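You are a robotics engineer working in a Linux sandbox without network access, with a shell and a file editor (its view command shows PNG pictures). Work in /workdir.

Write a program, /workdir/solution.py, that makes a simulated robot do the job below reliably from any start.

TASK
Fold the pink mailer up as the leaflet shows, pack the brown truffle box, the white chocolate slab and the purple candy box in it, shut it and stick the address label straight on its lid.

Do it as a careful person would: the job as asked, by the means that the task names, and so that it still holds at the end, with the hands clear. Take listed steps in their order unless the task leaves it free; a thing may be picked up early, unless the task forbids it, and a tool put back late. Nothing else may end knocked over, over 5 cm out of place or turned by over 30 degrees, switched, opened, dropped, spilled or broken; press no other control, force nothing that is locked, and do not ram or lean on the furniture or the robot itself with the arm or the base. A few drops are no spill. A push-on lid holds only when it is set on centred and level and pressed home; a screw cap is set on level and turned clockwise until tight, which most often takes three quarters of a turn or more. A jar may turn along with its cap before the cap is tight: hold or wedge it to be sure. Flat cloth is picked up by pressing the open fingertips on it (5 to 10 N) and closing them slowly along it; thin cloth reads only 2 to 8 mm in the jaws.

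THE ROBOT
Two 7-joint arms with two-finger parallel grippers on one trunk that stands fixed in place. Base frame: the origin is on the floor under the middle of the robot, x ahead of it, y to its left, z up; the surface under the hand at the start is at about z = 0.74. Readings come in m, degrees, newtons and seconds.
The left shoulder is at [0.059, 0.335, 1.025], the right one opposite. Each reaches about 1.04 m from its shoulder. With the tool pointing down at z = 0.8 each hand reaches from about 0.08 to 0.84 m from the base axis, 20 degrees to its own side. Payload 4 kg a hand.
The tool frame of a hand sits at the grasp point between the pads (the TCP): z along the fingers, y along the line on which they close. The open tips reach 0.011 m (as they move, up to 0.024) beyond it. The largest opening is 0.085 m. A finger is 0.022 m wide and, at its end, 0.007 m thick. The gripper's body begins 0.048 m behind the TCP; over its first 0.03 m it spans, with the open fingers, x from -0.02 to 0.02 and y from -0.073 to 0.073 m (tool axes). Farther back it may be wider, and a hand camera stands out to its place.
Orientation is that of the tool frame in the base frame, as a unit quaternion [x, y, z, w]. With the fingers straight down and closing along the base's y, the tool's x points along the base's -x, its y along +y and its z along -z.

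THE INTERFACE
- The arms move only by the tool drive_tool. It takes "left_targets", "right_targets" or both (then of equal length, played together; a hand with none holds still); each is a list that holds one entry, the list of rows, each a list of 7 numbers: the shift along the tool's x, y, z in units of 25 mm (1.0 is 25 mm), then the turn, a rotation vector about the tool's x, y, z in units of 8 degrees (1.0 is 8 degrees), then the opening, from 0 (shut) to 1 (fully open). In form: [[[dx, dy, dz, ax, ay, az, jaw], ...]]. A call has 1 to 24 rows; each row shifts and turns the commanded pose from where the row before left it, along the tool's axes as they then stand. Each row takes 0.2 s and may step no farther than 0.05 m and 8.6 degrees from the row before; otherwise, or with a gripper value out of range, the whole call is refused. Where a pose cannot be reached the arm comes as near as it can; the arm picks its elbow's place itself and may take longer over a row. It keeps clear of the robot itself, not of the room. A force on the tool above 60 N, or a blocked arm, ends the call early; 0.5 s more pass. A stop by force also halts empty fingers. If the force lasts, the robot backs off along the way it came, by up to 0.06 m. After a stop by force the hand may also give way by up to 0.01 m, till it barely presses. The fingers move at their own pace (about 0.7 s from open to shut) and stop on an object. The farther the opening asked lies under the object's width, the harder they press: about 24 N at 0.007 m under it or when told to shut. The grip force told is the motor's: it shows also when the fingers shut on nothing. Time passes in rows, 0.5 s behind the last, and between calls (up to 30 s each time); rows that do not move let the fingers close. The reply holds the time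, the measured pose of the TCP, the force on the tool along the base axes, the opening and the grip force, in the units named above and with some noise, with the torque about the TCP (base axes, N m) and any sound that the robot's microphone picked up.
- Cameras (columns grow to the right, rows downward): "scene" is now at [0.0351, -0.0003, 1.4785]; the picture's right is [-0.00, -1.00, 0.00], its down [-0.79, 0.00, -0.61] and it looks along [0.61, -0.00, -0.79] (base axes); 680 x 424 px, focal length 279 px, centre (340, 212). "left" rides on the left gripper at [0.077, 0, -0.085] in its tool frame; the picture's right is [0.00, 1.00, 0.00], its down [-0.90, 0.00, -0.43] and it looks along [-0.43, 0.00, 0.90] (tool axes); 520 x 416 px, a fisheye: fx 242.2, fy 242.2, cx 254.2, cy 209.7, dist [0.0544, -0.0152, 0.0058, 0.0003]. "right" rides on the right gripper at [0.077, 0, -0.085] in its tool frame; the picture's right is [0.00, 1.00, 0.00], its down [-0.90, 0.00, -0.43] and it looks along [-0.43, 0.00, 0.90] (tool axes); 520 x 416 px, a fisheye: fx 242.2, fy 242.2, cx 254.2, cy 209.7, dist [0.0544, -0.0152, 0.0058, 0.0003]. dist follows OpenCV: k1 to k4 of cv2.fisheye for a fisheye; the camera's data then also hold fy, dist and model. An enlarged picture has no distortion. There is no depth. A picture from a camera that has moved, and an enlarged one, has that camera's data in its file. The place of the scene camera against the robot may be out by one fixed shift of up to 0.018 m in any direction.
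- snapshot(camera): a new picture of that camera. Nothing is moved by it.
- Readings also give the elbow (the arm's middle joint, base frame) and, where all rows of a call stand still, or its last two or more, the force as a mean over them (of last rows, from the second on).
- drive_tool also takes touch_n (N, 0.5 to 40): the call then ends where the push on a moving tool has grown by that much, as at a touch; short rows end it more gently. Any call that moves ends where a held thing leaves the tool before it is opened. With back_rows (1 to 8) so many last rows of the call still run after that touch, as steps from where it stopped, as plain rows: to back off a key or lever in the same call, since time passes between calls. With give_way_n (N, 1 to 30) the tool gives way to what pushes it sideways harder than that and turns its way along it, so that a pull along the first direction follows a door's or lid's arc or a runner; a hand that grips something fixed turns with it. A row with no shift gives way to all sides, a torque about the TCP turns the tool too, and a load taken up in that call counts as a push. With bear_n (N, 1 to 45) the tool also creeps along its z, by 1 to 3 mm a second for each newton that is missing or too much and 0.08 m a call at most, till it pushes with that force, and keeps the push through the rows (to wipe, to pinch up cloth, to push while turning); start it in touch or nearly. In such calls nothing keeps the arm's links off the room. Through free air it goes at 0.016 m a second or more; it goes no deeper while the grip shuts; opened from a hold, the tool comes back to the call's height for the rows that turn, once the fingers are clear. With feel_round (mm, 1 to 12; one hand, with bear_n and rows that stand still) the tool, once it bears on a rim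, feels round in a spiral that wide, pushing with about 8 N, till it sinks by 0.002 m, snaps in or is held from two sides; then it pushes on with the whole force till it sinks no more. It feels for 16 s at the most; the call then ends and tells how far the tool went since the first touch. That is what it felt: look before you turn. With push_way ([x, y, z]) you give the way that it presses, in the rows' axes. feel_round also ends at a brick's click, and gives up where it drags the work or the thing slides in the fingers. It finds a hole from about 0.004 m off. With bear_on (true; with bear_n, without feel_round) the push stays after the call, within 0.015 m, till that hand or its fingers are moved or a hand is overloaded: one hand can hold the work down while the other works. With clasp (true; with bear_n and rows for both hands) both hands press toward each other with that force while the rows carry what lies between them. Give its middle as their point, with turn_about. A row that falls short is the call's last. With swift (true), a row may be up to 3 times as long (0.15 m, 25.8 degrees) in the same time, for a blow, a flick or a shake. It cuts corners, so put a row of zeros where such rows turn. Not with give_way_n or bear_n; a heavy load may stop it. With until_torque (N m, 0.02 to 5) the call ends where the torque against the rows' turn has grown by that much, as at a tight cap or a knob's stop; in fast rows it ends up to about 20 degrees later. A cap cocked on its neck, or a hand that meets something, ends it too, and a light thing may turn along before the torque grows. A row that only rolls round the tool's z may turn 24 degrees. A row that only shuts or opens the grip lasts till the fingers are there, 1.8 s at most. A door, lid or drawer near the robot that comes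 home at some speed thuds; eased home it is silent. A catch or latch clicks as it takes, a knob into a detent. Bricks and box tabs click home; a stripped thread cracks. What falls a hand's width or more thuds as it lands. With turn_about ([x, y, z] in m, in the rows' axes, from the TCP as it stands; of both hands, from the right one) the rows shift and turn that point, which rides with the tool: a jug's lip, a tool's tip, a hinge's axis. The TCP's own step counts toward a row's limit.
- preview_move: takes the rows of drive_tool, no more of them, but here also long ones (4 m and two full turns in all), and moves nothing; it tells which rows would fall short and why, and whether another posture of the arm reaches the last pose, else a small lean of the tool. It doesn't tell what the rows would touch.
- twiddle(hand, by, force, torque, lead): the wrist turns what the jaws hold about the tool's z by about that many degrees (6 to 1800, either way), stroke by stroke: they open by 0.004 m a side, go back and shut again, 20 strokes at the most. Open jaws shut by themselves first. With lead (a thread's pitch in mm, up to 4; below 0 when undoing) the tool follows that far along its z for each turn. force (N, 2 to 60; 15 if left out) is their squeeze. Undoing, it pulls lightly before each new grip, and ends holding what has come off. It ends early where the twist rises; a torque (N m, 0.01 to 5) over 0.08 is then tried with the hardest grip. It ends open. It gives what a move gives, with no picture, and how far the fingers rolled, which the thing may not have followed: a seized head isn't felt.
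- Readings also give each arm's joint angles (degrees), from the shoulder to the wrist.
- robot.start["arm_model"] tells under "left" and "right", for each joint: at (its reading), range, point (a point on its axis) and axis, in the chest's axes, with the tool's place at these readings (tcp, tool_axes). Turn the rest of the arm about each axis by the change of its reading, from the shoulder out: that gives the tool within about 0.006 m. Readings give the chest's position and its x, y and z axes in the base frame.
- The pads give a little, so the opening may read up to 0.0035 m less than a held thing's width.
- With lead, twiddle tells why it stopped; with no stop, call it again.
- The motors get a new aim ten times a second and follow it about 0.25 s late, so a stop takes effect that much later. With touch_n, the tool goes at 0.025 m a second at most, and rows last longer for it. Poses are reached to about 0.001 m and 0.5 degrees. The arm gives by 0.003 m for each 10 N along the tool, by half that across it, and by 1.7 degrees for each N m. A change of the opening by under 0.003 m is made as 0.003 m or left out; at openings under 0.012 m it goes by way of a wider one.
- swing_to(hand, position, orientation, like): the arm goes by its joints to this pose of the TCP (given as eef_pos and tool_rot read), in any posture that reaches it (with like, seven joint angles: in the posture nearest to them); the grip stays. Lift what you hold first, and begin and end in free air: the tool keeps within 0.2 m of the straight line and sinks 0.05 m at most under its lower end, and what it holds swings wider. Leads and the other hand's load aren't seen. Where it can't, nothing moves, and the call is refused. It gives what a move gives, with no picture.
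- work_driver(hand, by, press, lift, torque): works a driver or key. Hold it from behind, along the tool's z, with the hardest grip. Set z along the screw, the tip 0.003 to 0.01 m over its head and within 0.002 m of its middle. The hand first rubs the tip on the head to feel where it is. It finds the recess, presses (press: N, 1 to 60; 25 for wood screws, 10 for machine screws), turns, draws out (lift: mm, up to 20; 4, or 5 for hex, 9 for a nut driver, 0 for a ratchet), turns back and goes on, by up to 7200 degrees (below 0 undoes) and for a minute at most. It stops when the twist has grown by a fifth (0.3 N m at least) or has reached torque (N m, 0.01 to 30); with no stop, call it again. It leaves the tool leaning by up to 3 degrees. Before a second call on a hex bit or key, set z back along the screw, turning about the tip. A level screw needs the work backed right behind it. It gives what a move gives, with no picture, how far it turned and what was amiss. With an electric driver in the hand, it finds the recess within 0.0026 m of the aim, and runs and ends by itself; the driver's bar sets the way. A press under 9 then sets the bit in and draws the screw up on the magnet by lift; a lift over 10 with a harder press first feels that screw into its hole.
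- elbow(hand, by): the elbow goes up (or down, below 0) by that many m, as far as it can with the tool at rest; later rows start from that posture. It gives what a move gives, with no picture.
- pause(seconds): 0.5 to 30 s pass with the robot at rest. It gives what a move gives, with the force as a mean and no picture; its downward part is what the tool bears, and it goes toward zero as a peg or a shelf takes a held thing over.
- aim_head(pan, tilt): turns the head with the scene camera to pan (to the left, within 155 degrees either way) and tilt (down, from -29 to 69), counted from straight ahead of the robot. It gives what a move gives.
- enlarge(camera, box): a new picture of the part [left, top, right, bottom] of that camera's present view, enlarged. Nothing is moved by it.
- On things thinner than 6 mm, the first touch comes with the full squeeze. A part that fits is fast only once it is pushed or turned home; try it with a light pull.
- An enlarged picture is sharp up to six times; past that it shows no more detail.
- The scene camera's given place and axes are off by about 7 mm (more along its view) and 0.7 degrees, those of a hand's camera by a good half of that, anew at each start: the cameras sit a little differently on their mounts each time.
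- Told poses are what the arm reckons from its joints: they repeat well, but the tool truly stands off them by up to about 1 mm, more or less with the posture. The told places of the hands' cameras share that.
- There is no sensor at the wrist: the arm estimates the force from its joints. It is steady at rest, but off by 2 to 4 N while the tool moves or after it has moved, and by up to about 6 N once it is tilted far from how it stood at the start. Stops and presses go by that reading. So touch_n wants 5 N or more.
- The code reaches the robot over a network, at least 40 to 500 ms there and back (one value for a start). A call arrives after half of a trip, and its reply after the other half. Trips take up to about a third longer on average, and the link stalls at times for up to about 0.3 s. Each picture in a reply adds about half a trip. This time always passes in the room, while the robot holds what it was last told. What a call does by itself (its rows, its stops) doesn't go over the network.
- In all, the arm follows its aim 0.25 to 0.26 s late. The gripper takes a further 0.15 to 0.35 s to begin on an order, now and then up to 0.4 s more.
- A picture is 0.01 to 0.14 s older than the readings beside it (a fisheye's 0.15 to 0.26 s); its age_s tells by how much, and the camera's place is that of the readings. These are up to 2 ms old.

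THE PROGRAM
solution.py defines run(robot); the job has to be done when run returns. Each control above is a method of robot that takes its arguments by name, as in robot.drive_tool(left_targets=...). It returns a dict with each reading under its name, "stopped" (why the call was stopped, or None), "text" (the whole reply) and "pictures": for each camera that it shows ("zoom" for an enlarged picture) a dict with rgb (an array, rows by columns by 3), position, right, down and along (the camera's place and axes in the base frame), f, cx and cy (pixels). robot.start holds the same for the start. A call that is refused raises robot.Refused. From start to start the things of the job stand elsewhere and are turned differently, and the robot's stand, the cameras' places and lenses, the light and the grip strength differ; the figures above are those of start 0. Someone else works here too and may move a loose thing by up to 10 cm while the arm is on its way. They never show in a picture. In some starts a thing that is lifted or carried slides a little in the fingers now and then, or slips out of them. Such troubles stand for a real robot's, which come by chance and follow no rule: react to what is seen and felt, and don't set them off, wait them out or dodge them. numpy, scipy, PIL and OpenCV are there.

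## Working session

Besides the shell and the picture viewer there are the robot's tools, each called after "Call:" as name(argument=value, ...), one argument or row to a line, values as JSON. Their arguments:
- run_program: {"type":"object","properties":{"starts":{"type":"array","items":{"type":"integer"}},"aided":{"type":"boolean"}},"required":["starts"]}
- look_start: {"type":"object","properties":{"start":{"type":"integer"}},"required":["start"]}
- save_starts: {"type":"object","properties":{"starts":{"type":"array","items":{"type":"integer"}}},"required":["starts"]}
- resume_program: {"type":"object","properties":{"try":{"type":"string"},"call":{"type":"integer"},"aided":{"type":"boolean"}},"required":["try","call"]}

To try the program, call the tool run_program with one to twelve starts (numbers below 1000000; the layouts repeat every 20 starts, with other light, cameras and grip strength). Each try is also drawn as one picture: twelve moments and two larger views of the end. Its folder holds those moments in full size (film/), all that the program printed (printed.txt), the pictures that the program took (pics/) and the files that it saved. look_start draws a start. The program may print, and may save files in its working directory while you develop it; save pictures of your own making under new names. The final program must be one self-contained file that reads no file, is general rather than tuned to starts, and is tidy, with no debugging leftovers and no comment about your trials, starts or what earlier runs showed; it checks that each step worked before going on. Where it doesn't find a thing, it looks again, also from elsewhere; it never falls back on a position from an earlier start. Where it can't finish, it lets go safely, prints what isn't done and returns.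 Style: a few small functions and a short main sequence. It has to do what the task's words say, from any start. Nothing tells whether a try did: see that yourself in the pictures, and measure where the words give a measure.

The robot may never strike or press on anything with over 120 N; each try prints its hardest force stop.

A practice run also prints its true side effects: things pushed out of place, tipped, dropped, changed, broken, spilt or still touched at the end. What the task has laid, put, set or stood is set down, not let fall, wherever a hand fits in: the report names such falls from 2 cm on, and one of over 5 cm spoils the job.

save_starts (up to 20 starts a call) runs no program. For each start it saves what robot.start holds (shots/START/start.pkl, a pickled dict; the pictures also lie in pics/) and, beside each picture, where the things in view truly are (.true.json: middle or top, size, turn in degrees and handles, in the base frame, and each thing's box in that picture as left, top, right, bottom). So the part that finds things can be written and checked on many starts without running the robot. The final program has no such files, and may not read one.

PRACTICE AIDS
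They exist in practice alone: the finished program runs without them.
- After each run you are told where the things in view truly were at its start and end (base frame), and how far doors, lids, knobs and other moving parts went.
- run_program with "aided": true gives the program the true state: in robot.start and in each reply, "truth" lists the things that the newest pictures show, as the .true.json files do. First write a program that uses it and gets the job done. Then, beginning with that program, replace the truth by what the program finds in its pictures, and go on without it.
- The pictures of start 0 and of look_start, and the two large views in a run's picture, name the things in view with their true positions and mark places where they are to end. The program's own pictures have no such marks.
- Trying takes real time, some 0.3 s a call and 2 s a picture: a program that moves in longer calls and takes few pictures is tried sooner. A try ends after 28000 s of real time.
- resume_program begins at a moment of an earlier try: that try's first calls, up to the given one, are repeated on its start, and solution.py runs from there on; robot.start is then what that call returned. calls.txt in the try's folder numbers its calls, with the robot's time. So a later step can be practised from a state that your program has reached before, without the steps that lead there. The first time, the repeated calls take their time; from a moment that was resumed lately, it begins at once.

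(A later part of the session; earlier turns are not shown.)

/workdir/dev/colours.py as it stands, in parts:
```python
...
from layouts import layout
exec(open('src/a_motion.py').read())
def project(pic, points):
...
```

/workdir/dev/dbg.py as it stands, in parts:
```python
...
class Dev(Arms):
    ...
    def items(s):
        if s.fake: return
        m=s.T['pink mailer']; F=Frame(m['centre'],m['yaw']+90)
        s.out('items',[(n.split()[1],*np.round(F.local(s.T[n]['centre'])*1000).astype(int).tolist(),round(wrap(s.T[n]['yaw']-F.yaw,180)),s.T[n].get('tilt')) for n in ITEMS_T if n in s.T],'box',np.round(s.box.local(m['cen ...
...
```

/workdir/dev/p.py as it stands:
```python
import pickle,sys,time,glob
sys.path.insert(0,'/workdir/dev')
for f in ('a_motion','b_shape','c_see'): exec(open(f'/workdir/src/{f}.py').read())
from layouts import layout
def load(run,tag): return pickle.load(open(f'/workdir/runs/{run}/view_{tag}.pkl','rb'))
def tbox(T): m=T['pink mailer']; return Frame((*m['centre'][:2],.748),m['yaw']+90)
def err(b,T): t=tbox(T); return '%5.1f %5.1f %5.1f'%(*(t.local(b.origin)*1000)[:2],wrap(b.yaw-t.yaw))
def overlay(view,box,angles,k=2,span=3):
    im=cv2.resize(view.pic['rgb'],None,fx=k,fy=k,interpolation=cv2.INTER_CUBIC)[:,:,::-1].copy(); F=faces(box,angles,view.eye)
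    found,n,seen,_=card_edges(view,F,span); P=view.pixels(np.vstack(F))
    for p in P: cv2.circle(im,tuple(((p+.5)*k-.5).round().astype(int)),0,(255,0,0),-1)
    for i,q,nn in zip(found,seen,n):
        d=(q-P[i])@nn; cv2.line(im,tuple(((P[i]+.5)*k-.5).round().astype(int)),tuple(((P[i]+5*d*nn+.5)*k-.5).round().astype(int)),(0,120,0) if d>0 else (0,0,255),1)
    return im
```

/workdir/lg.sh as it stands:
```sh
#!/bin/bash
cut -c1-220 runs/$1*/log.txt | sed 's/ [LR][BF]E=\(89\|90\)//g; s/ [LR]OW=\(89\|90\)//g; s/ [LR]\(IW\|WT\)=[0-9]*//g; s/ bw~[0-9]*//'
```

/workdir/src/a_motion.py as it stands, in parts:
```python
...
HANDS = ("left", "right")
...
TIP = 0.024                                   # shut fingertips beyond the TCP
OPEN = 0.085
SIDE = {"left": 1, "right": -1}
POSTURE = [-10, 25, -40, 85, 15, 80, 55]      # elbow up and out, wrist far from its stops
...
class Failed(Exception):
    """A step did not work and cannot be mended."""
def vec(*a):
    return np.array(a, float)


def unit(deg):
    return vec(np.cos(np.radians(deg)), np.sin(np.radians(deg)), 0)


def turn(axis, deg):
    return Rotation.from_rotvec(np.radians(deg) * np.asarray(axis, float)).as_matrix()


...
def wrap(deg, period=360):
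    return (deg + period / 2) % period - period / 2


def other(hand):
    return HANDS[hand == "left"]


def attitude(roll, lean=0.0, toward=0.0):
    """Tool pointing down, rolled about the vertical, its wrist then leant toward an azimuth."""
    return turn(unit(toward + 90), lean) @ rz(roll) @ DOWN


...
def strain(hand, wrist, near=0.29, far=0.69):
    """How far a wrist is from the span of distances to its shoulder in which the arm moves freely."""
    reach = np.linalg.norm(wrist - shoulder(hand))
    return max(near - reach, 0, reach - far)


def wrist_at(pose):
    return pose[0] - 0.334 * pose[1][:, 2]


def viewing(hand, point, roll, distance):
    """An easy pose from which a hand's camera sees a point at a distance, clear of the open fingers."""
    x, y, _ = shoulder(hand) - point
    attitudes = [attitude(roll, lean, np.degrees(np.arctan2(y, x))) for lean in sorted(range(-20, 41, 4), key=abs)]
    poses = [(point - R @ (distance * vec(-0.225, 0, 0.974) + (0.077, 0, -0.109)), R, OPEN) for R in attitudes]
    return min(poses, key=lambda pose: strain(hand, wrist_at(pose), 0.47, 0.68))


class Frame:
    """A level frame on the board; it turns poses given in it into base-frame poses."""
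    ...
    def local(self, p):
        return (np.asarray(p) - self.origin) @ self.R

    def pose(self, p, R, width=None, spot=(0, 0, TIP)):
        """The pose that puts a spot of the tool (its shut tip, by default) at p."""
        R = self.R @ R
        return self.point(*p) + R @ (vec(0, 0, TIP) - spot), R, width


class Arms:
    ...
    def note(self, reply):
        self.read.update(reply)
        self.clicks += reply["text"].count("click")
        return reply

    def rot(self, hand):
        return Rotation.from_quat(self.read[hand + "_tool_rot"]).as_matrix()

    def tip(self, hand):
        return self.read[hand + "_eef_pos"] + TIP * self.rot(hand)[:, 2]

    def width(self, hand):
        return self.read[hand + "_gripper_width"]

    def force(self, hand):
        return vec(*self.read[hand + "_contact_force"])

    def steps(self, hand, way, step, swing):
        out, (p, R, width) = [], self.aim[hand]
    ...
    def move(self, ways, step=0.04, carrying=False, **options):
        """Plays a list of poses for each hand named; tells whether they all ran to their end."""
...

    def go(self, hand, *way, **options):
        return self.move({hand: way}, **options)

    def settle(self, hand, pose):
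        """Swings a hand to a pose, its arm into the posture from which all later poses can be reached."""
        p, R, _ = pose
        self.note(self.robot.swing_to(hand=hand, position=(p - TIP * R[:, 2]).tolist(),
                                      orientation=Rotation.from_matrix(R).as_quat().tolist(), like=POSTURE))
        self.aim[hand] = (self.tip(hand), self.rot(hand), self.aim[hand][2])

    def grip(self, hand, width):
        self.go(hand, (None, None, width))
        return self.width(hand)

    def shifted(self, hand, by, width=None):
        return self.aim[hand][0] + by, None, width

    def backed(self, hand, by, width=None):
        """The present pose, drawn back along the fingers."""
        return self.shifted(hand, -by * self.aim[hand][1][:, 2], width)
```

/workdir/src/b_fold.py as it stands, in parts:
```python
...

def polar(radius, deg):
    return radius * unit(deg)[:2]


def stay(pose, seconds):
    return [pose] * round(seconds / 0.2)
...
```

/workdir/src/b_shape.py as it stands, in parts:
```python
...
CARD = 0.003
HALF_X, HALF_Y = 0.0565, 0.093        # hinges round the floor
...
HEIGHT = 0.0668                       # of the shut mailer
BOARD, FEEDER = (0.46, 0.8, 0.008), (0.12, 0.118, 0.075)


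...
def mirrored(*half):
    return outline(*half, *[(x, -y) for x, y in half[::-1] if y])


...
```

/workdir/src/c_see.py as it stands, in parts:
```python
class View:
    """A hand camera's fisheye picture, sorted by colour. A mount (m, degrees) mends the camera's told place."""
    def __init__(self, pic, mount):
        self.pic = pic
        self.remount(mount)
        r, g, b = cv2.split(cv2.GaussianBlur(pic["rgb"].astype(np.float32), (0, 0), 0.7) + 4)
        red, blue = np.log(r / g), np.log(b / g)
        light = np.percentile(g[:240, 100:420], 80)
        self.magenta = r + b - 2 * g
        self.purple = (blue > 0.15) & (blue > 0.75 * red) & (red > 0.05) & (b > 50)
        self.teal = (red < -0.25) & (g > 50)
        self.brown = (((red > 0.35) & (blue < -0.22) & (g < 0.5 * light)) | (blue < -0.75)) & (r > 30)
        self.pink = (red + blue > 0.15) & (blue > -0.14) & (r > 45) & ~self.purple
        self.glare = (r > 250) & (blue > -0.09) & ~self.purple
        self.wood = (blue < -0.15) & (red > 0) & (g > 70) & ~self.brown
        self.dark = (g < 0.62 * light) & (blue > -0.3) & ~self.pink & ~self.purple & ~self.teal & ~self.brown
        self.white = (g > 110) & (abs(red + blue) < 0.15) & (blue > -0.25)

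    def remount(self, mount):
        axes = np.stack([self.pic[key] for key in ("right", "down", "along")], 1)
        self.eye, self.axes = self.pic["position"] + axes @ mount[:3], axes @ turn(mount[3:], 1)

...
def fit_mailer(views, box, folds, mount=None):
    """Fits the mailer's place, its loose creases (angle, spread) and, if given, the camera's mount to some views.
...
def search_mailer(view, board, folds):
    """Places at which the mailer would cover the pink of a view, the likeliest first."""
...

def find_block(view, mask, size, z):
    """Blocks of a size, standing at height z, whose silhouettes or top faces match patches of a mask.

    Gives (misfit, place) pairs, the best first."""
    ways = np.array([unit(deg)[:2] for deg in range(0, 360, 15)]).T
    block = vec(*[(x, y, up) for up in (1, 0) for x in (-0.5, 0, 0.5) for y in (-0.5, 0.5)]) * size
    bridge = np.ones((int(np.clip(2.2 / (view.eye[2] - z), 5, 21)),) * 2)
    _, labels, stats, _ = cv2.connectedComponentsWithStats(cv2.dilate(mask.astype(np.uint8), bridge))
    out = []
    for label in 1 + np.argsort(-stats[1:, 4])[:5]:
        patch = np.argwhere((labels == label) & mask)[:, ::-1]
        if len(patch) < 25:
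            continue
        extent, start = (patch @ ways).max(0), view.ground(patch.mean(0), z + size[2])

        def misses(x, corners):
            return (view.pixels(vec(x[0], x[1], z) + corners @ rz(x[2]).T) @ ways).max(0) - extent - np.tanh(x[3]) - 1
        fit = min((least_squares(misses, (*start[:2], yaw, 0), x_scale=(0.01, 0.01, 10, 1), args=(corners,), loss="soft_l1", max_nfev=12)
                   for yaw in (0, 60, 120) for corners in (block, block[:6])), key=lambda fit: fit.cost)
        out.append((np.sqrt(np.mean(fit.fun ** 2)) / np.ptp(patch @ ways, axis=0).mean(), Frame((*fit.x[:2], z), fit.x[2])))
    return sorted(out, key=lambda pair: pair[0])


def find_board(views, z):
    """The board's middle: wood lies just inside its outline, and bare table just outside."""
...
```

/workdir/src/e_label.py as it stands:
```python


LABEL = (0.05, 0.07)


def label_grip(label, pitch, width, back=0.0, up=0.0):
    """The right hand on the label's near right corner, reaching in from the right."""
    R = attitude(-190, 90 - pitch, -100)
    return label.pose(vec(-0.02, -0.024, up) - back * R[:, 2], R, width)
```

View /workdir/runs/040_start19/film.png

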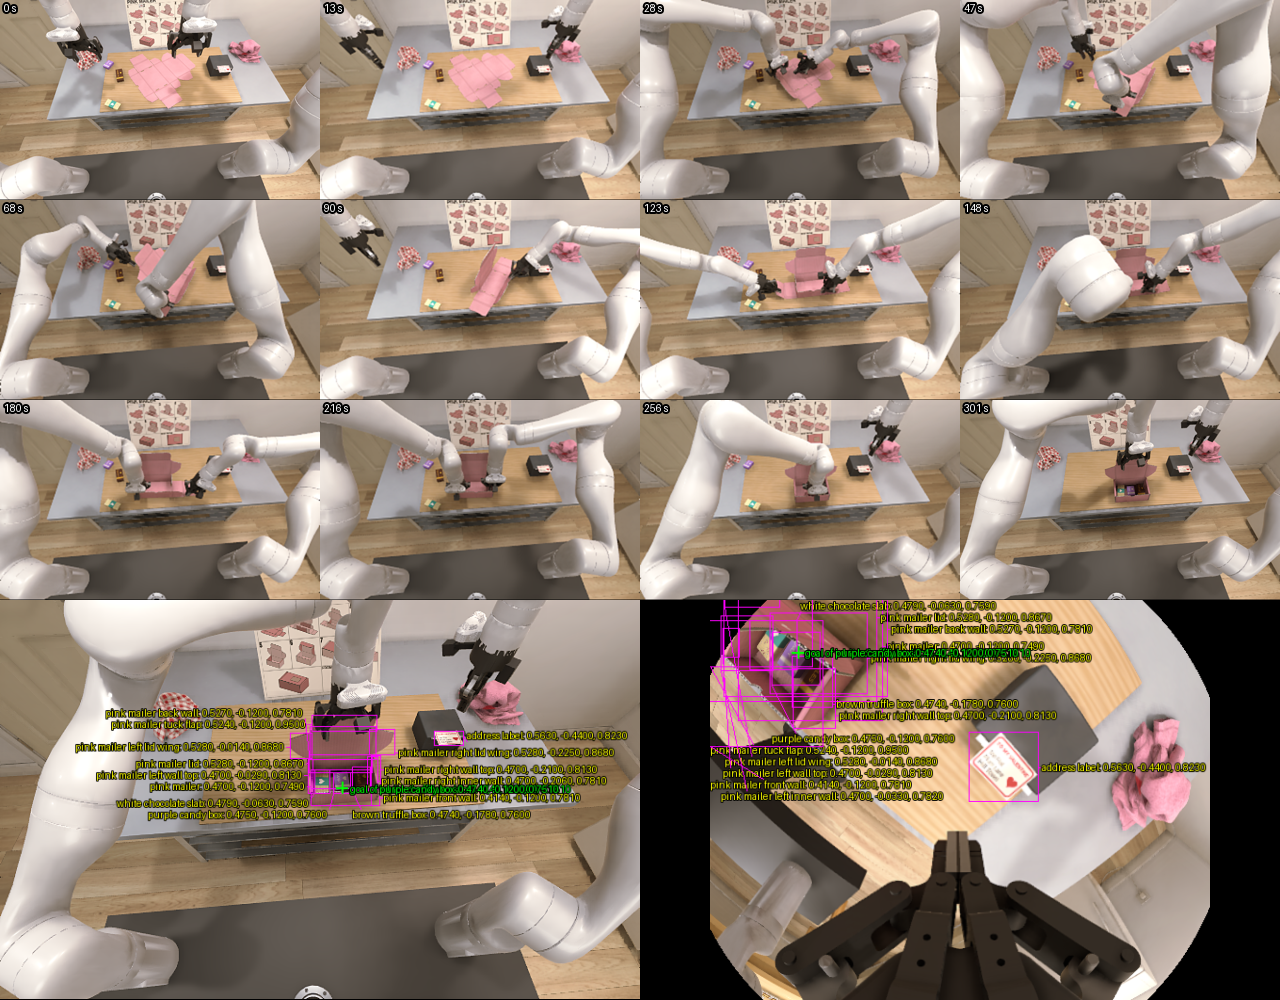

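```bash
cd /workdir && python3 dev/p5.py 2>&1 | cut -c1-170 | head -30; python3 dev/p9.py 2>&1 | cut -c1-150 | head -40; for s in 11 4 18; do ./lg.sh 040_start$s | grep -E "^(rest |carried|palm|NOTE|took|set)" | cut -c1-130; echo; done
```

```text
11 board [5. 0. 4.] [5. 0. 4.]
  wide   [0.009 -1,0,0] [0.075 -469,-179,-26]         [0.042 1,4,-8]                               [0.013 1,2,0]                               
  blank  [0.012 1,2,-0] [0.163 -314,36,40]            [0.034 -3,0,13]                              [0.215 16,3,-87]                            
  item0  [0.008 1,1,0] [0.091 471,-431,62]            [0.012 -2,2,-0]                              [0.030 7,1,4]                               
  item1  [0.167 -273,362,-76] [0.194 -530,1094,24]    [0.008 -3,0,1]                                                                           
  item2  [0.151 -223,403,-44] [0.170 -1373,354,-70]                                                [0.008 1,-1,1]                              
  packed [0.029 1,3,1] [0.151 246,-105,-32]           [0.017 0,-1,1]                               [0.014 -1,2,1]                              
19 board [ 5. -5.  4.] [ 5. -5.  4.]
  wide   [0.007 1,2,0]                                [0.015 -1,1,3]                               [0.014 1,1,0]                               
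  blank  [0.007 2,2,1]                                [0.039 -4,-5,-8]                             [0.020 0,-0,-5]                             
  item0  [0.004 0,1,1] [0.400 142,217,78]                                                          [0.012 -0,0,0]                              
  item1                                               [0.005 -1,0,0]                               [0.011 1,-0,1]                              
  item2                                                                                            [0.012 -0,0,-2]                             
  packed [0.055 1,-3,2] [0.394 -39,-118,67]           [0.016 -1,-2,-1]                             [0.035 2,-1,3]                              
4 board [ 5. -5.  4.] [ 5. -5.  4.]
  wide   [0.009 1,0,0]                                [0.024 -1,4,3]                               [0.011 4,-1,-0]                             
  blank  [0.010 2,-0,-0]                                                                           [0.013 3,-1,-3]                             
  item0  [0.004 0,-2,0]                               [0.012 1,1,0]                                [0.013 2,-1,1]                              
  item1  [0.103 -16,3,-1] [0.233 -41,129,6]           [0.008 1,2,1]                                [0.028 4,-0,1]                              
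  item2  [0.070 -17,-9,-1] [0.091 -31,99,12]                                                       [0.011 1,0,-1]                              
  packed [0.005 1,0,-0] [0.374 -60,147,7]             [0.018 -1,-1,-1]                             [0.009 -2,1,0]                              
18 board [ 5. -5.  4.] [ 5. -5.  4.]
  wide   [0.007 2,-1,-0]                              [0.020 -0,-1,-1]                             [0.018 -5,4,-2]                             
  blank  [0.151 -10,-15,-24]                          [0.047 -2,-2,-7]                             [0.376 -23,-5,-52]                          
  item0  [0.007 1,-0,0]                               [0.014 -0,0,2]                               [0.005 -1,1,-0]                             
  item1  [0.006 1,-1,0]                               [0.007 2,1,-1]                               [0.010 -3,-0,-1]                            
  item2  [0.011 1,-0,1] [0.141 192,-90,-78]           [0.021 0,0,-0]                               [0.011 0,1,-1]                              
  packed [0.032 1,-5,-4]                              [0.042 -2,0,-8]                              [0.007 -2,-1,1]                             
037_start11 feeder [0.025 6,3,-0.8] [0.103 348,577,6.8]               [0.016 2,3,-1.3] [0.130 321,452,-27.1]
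037_start11 wide   [0.075 30,-9,36.4] [0.115 387,984,3.4]             [0.172 300,333,-2.0] [0.318 188,767,63.6]
037_start11 blank  [0.051 15,4,-5.4] [0.114 -113,-303,31.7]           [0.121 292,484,-24.2] [0.161 265,323,-6.3]
037_start19 feeder [0.030 -9,2,-1.7] [0.101 186,563,14.3]             [0.087 115,577,-39.3] [0.314 120,-154,-49.4]
037_start19 wide   [0.045 18,-5,29.9] [0.114 229,974,2.5]             [0.050 119,675,57.9] [0.138 278,273,17.3]
037_start19 blank  [0.037 8,-0,2.0] [0.116 -116,-296,30.3]            [0.107 279,432,-2.7] [0.191 267,272,2.5]
037_start4 feeder [0.034 3,-4,-2.1] [0.101 248,474,5.9]              [0.109 -2,-4,2.4] [0.110 274,355,-26.5]
037_start4 wide   [0.061 19,-15,31.6] [0.114 293,888,3.2]            [0.088 288,437,-6.8] [0.183 276,269,-0.6]
037_start4 blank  [0.033 5,-2,3.8] [0.107 -324,534,26.0]             [0.084 259,283,-88.3] [0.118 264,429,-24.1]
037_start3 feeder [0.027 5,1,0.6] [0.105 301,580,6.4]                [0.014 3,1,-1.2] [0.101 304,353,-24.1]
037_start3 wide   [0.018 1,8,1.1] [0.114 341,1000,4.3]               [0.074 305,400,-18.3] [0.163 291,224,-12.4]
037_start3 blank  [0.025 4,5,15.0] [0.124 -155,-356,42.4]            [0.057 -45,633,0.4] [0.108 276,384,-23.5]
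040_start18 wide   [0.019 4,0,-0.6] [0.081 243,672,-18.0]             [0.069 177,526,7.7] [0.203 199,700,77.5]
040_start18 blank  [0.045 11,0,1.1] [0.143 -325,539,10.9]             [0.075 282,436,-29.3] [0.096 181,-56,55.9]
1 [122. 200.] [0.027 -3,-2,0.6] [0.161 -257,254,-32.4]
3 [111. 172.] [0.028 1,15,7.6] [0.090 -258,-138,-9.2]
4 [129. 193.] [0.067 -272,-150,-19.0] [0.114 -278,582,-6.7]
5 [139. 197.] [0.026 2,-3,1.0] [0.116 -349,-232,6.4]
6 [108. 167.] [0.036 1,17,8.1] [0.104 -194,525,-4.6]
7 [115. 162.] [0.038 -1,16,8.3] [0.091 -216,586,-21.7]
9 [112. 193.] [0.104 -260,-115,-19.1] [0.114 -267,595,-8.0]
11 [ 98. 141.] [0.025 0,5,-0.1] [0.098 -201,-120,-9.4]
12 [130. 189.] [0.023 -1,6,2.0] [0.136 -33,-285,-32.0]
13 [147. 218.] [0.091 -402,-250,7.1] [0.136 -42,-377,-33.3]
14 [136. 185.] [0.028 -2,-3,-1.2] [0.067 -312,-223,3.8]
17 [154. 169.] [0.026 2,-7,-0.8] [0.092 -244,-210,-19.5]
18 [103. 205.] [0.052 5,-14,11.7] [0.132 -304,-90,-3.5]
101 [100. 204.] [0.045 9,-17,6.9] [0.120 -305,-86,-3.8]
103 [110. 170.] [0.022 3,7,-1.1] [0.099 -258,-138,-2.8]
104 [164. 196.] [0.024 1,-9,1.0] [0.092 -305,-233,-17.6]
106 [ 89. 156.] [0.017 1,-5,-0.9] [0.100 -213,-90,-9.6]
107 [ 94. 163.] [0.025 2,2,-0.4] [0.069 124,711,-30.0]
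108 [137. 223.] [0.111 -76,-259,-34.5] [0.155 -341,-126,10.2]
109 [109. 198.] [0.052 8,-2,25.2] [0.100 -244,537,-4.1]
110 [144. 200.] [0.081 -277,-170,-19.5] [0.112 -36,-257,43.4]
111 [143. 165.] [0.028 -3,-1,-0.5] [0.099 -232,-185,-18.0]
112 [125. 197.] [0.013 7,-7,0.8] [0.171 -316,-140,-6.3]
113 [142. 223.] [0.094 -316,230,3.8] [0.142 -38,-355,-36.2]
114 [114. 134.] [0.041 -3,12,-0.1] [0.095 -197,-158,-18.5]
117 [114. 198.] [0.027 -2,10,3.7] [0.168 -261,275,-37.3]
rest     t89 l 136,48,79 F0,-0,-1 w0.0 r -15,149,7 F-2,-3,44 w0.0 | d-3,-2,2 y-1 BW=94 LBE=-39 TF=12
carried  t103 r -43,69,39 F-5,-4,26 w3.2 | d18,26,1 y-74 BW=87 FW=89 RBE=-39
NOTE t164 heard: click, click []
palm     t164 l 27,90,16 F-5,5,48 w10.9 | d1,-0,1 y0 BW=83 FW=89
carried  t175 l -12,212,25 F-5,-1,18 w9.6 r -41,-180,129 F0,2,2 w0.0 | d7,118,2 y-6 BW=88 FW=90
NOTE t231 heard: click, click []
palm     t231 r 29,-89,16 F-2,-11,53 w12.0 | d0,0,1 y0
took     t256 l -26,386,7 F2,-1,1 w40.0 | d1,3,1 y0 TF=12
set      t264 l 3,-18,10 F0,-2,4 w40.0 | d0,0,1 y0 BW=89 FW=90
took     t278 | d0,0,1 y0 TF=12
set      t287 l 5,19,10 F0,0,6 w39.7 | d0,0,1 y0 BW=89 FW=90
took     t303 l 125,281,6 F1,-0,-1 w41.9 | d0,0,1 y0
set      t314 l 4,2,9 F1,-1,5 w41.9 | d0,0,1 y0 BW=89 FW=90

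rest     t91 l 137,49,82 F-4,5,2 w0.0 r -11,145,7 F-1,-0,31 w0.0 | d-2,-2,2 y-1 BW=95 LBE=-39 TF=12
carried  t107 r -8,146,40 F-3,-2,24 w3.2 | d45,91,1 y-86 BW=85 FW=89 RBE=-39
NOTE t166 heard: click, click []
palm     t166 l 30,90,16 F-13,3,57 w9.9 | d1,-0,1 y0 BW=83 FW=89
carried  t179 l -14,176,23 F-2,-5,19 w9.6 r -39,-180,129 F-1,0,0 w0.0 | d3,83,2 y-6 BW=88 FW=90
NOTE t238 heard: click, click []
palm     t238 r 31,-89,16 F-7,-9,44 w11.9 | d1,-1,1 y0
took     t264 l 59,338,6 F1,0,0 w40.0 | d0,3,1 y0 BW=89
NOTE t269 heard: thud | stopped in row 10 (left hand): the held thing left the tool; the commanded pose is now the measured one []
set      t272 l 5,-18,8 F0,-3,2 w31.3 | d0,0,1 y0 BW=89 FW=90
took     t288 l 216,244,6 F-2,-0,-0 w39.1 | d0,0,1 y0 BW=89
set      t297 l 5,19,9 F-1,0,3 w39.1 | d0,0,1 y0 BW=89 FW=90
took     t315 | d0,0,1 y0
set      t328 l 6,1,10 F2,-2,4 w42.0 | d0,0,1 y0 BW=89 FW=90

rest     t80 l 136,49,79 F-0,1,2 w0.0 r -14,147,7 F-3,1,39 w0.0 | d-1,-3,2 y-1 BW=94 LBE=-40 TF=12
carried  t94 r 0,114,41 F-5,-2,29 w3.1 | d51,59,1 y-86 BW=88 FW=88 RBE=-40
palm     t148 l 30,90,17 F-9,-3,53 w9.9 | d0,0,1 y0 BW=82 FW=88
NOTE t151 heard: click, click []
palm     t151 l 30,90,17 F-10,-0,53 w9.5 | d0,0,1 y0 BW=83 FW=88
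carried  t163 l -15,180,25 F-1,-3,19 w9.5 r -40,-180,129 F0,0,2 w0.0 | d1,88,2 y-6 BW=88 FW=88
NOTE t215 heard: click, click []
palm     t215 r 31,-90,16 F-6,-14,48 w11.9 | d1,-1,1 y0
took     t236 l 118,279,6 F2,-0,2 w40.1 | d0,1,1 y0 BW=89
NOTE t237 stopped in row 4 (left hand): the held thing left the tool; the commanded pose is now the measured one []
set      t245 l 5,-18,8 F0,0,2 w33.3 | d0,0,1 y0 BW=89 FW=89
took     t257 l 80,377,7 F0,0,2 w39.4 | d0,0,1 y0
NOTE t258 stopped in row 4 (left hand): the held thing left the tool; the commanded pose is now the measured one []
set      t264 l 5,18,8 F-0,-0,2 w30.9 | d0,0,1 y0 BW=89 FW=89
took     t277 l 182,249,7 F1,1,0 w42.2 | d0,0,1 y0 BW=89
set      t286 l 5,2,9 F-1,-1,4 w42.2 | d0,0,1 y0 BW=89 FW=89
```

```bash
cd /workdir && mkdir -p old/src_0900 && cp src/*.py old/src_0900/ && rm src/b_fold.py src/c_pack.py src/d_shut.py src/e_label.py && python3 - <<'EOF'
import re
p='src/a_motion.py'; s=open(p).read()
s=s.replace('''def turn(axis, deg):''','''def polar(radius, deg):
    return radius * unit(deg)[:2]


def turn(axis, deg):''')
s=s.replace('''(0.077, 0, -0.109)), R, OPEN) for R in attitudes]
    return min(poses, key=lambda pose: strain(hand, wrist_at(pose), 0.47, 0.68))
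''','''(0.077, 0, -0.109)), R, None) for R in attitudes]
    return min(poses, key=lambda pose: strain(hand, wrist_at(pose), 0.47, 0.68))


def parked(hand):
    return vec(0.52, 0.40 * SIDE[hand], 0.97), attitude(135 * SIDE[hand]), None


def raised(pose, by):
    return (pose[0] + (0, 0, by), *pose[1:])


def stay(pose, seconds):
    return [pose] * round(seconds / 0.2)


def jaws(width, seconds=0.8):
    """Rows in which only the fingers move."""
    return stay((None, None, width), seconds)
''')
i=s.index('    def go(self')
s=s[:i]+'''    def go(self, hand, *way, **options):
        return self.move({hand: way}, **options)

    def fly(self, ways):
        """Quick moves through free air."""
        return self.move({hand: [*way, way[-1]] for hand, way in ways.items()}, step=0.1, swift=True)

    def park(self, hand):
        """Swings a hand aside, its arm into the posture from which all later poses can be reached."""
        p, R, _ = parked(hand)
        try:
            self.note(self.robot.swing_to(hand=hand, position=(p - TIP * R[:, 2]).tolist(),
                                          orientation=Rotation.from_matrix(R).as_quat().tolist(), like=POSTURE))
            self.aim[hand] = (self.tip(hand), self.rot(hand), self.aim[hand][2])
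        except self.robot.Refused:
            self.fly({hand: [parked(hand)]})

    def holds(self, hand, thickness):
        """Whether a hand's fingers have stopped on something this thick."""
        return -max(0.0015, 0.1 * thickness) < self.width(hand) - thickness < 0.003

    def shifted(self, hand, by, width=None):
        return self.aim[hand][0] + by, None, width

    def backed(self, hand, by, width=None):
        """The present pose, drawn back along the fingers."""
        return self.shifted(hand, -by * self.aim[hand][1][:, 2], width)
'''
s=s.replace('''    def force(self, hand):
        return vec(*self.read[hand + "_contact_force"])

''','')
open(p,'w').write(s)

p='src/b_shape.py'; s=open(p).read()
s=s.replace('''BOARD, FEEDER = (0.46, 0.8, 0.008), (0.12, 0.118, 0.075)
''','''DOUBLE = 0.010                        # thickness of a finished side wall
BOARD = (0.46, 0.8, 0.008)
''')
open(p,'w').write(s)

p='src/c_see.py'; s=open(p).read()
s=s.replace('''        self.white = (g > 110) & (abs(red + blue) < 0.15) & (blue > -0.25)
''','''        self.black = self.dark & ~self.wood
''')
s=s.replace('''def find_block(view, mask, size, z):
    """Blocks of a size, standing at height z, whose silhouettes or top faces match patches of a mask.

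    Gives (misfit, place) pairs, the best first."""''','''def find_block(view, mask, size, z, gap=0.009):
    """Blocks of a size, standing at height z, whose silhouettes or top faces match patches of a mask.

    Patches up to a gap apart count as one. Gives (misfit, place) pairs, the best first."""''')
s=s.replace('''np.clip(2.2 / (view.eye[2] - z), 5, 21)''','''np.clip(gap * view.pic["f"] / (view.eye[2] - z), 3, 21)''')
open(p,'w').write(s)
EOF
cat > src/d_scene.py <<'EOF'


MAILER, FEEDER, LABEL = "pink mailer", "label feeder", "address label"
TRUFFLES, SLAB, CANDY = "brown truffle box", "white chocolate slab", "purple candy box"
ITEMS = {TRUFFLES: (0.09, 0.04, 0.019), SLAB: (0.085, 0.04, 0.016), CANDY: (0.06, 0.042, 0.019)}
FEEDER_TOP = 0.0755

# How each block-shaped thing is told: a colour, the size of the part that has it, and that part's height over the board.
MARKS = {TRUFFLES: ("brown", ITEMS[TRUFFLES], 0), SLAB: ("teal", (0.028, 0.04, 0.016), 0), CANDY: ("purple", ITEMS[CANDY], 0),
         FEEDER: ("black", (0.12, 0.118, 0.075), 0), LABEL: ("pink", (0.0455, 0.0655, 0), FEEDER_TOP)}

# Where a hand looks from when it misses a thing: ahead of that thing's last place, out to its own side, and its roll.
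VANTAGES = [(0, 0.14, 20), (0, 0.16, 170), (-0.1, 0.22, 90), (0.1, 0.26, 130)]


class Scene:
    """What the hands' cameras have shown: the board, the places of the things and the angles of the mailer's creases."""

    def __init__(self, arms):
        self.arms, self.mounts = arms, {hand: np.zeros(6) for hand in HANDS}
        self.board, self.places = Frame((0.53, -0.03, 0.74 + BOARD[2]), 0), {}
        self.folds, self.angles = {}, {}

    @property
    def box(self):
        return self.places[MAILER]

    @property
    def top(self):
        return self.board.origin[2]

    def view(self, hand):
        return View(self.arms.note(self.arms.robot.snapshot(camera=hand))["pictures"][hand], self.mounts[hand])

    def aloft(self, pose):
        """A pose lifted clear of the raised lid."""
        return raised(pose, max(0, self.top + 0.26 - pose[0][2]))

    def in_box(self, point):
        return MAILER in self.places and (abs(self.box.local(point))[:2] < (HALF_X, HALF_Y)).all()

    def off_board(self, point):
        return (abs(self.board.local(point))[:2] - vec(*BOARD[:2]) / 2).max()

    def spot_mailer(self, view):
        def guesses():
            yield from [self.box] if MAILER in self.places else []
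            yield from search_mailer(view, self.board, self.folds)[:3]
        for guess in guesses():
            box, angles, share = fit_mailer([view], Frame((*guess.origin[:2], self.top), guess.yaw), self.folds)
            self.share = share  #dev
            if share > 0.5:
                self.angles = angles
                return box

    def spot_block(self, view, name):
        colour, size, up = MARKS[name]

        def best(z):
            for misfit, place in find_block(view, getattr(view, colour), size, z + up):
                self.share = misfit  #dev
                likely = np.linalg.norm(self.places[FEEDER].local(place.origin)[:2]) < 0.1 if name == LABEL else \
                    self.off_board(place.origin) < (0.15 if name in ITEMS else 0)
                if likely and misfit < (0.09 if self.in_box(place.origin) else 0.06):
                    return place
        place = best(self.top)
        if place and name in ITEMS and self.in_box(place.origin):
            return best(self.top + CARD)
        return best(self.top - BOARD[2]) if place and name in ITEMS and self.off_board(place.origin) > 0.015 else place

    def spot(self, view, name):
        """Notes where a view shows a thing; tells whether it does."""
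        place = self.spot_mailer(view) if name == MAILER else self.spot_block(view, name)
        if place:
            last = self.places[name].yaw if name in self.places else 90 * (name == MAILER)
            self.places[name] = Frame(place.origin, last + wrap(place.yaw - last, 360 if name == MAILER else 180))
        return place is not None

    def seek(self, hand, name):
        """Looks for a thing from high up and from several sides."""
        side = SIDE[hand]
        point = self.places.get(name, self.places.get(FEEDER if name == LABEL else None, self.board)).origin
        for ahead, out, roll in VANTAGES:
            target = vec(np.clip(point[0] + ahead, 0.4, 0.7), min(side * point[1] + out, 0.5) * side, self.top)
            self.arms.fly({hand: [self.aloft(self.arms.aim[hand]), viewing(hand, target, roll * side, 0.38)]})
            if self.spot(self.view(hand), name):
                return self.places[name]
        raise Failed(f"the {name} is not to be seen")

    def approach(self, hand, name, hover):
        """Flies the hands to their poses over a thing and finds it from there; follows it if it has moved."""
        poses = hover(self.places[name])
        self.arms.fly({each: [pose] for each, pose in poses.items()})
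        seen = self.spot(self.view(hand), name)
        if not seen:
            self.seek(hand, name)
        new = hover(self.places[name])
        if not seen or np.linalg.norm(new[hand][0] - poses[hand][0]) > 0.03:
            self.arms.fly({each: [self.aloft(self.arms.aim[each]), self.aloft(pose), pose] for each, pose in new.items()})
            self.spot(self.view(hand), name)
        return self.places[name]

    def feel_top(self):
        """Touches the mailer's floor, which tells the height of the board."""
        def finger(z):
            return self.box.point(0, 0, z), attitude(20), 0
        self.arms.fly({"left": [finger(0.1), finger(0.025)]})
        if self.arms.go("left", finger(-0.02), touch_n=7):
            raise Failed("the board is not to be felt")
        self.arms.out("touch", (self.arms.tip("left")[2] - CARD - 0.748) * 1000, self.arms.read["left_contact_force"])  #dev
        self.board = Frame((*self.board.origin[:2], self.arms.tip("left")[2] - CARD), 0)
        self.arms.fly({"left": [raised(finger(0.1), 0)[:2] + (OPEN,)]})

    def two_views(self, hand):
        """Two views of the flat mailer from opposite sides, and from different heights."""
        side = SIDE[hand]
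        self.arms.fly({other(hand): [parked(other(hand))], hand: [viewing(hand, self.board.origin, 180 * side, 0.38)]})
        wide = self.view(hand)
        self.board = find_board([wide], self.top)
        if not self.spot(wide, MAILER):
            self.seek(hand, MAILER)
        self.arms.fly({hand: [viewing(hand, self.box.point(0.06, 0, 0), 20 * side, 0.28)]})
        return [wide, self.view(hand)]

    def calibrate(self, hand, views):
        """Finds how a hand's camera sits on its mount; tells whether the views agree."""
        box, _, share = fit_mailer(views, Frame((*self.box.origin[:2], self.top), self.box.yaw), {}, self.mounts[hand])
        self.arms.out("mount", hand, self.mounts[hand] * (1000, 1000, 1000, 1, 1, 1), share)  #dev
        if share > 0.7:
            self.places[MAILER] = box
        else:
            self.mounts[hand][:] = 0
        return share > 0.7

    def survey(self):
        views = {}
        for hand in HANDS:
            self.arms.park(hand)
            views[hand] = self.view(hand)
        for hand in HANDS:
            pair = self.two_views(hand)
            if hand == "left":
                self.feel_top()
            if not (self.calibrate(hand, pair) or self.calibrate(hand, pair := self.two_views(hand))):
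                raise Failed("the mailer does not show clearly")
            views[hand].remount(self.mounts[hand])
            for name in ITEMS if hand == "left" else [FEEDER]:
                if not any(self.spot(view, name) for view in (views[hand], *pair)):
                    self.seek(hand, name)

    def obstacles(self):
        """Points on the things that stand about: the leaflet behind the board, the feeder and the items."""
        points = [self.board.point(BOARD[0] / 2 + 0.03, y, 0) for y in np.arange(-0.3, 0.3, 0.03)]
        points += [self.places[FEEDER].origin + (x, y, 0) for x, y, _ in mirrored((-0.063, 0.063), (0.063, 0.063))[::3]]
        return np.array(points + [self.places[name].point(x * size[0], y * size[1], 0) for name, size in ITEMS.items()
                                  for x in (-0.5, 0, 0.5) for y in (-0.5, 0.5)])
EOF
```

```text
(no output)
```

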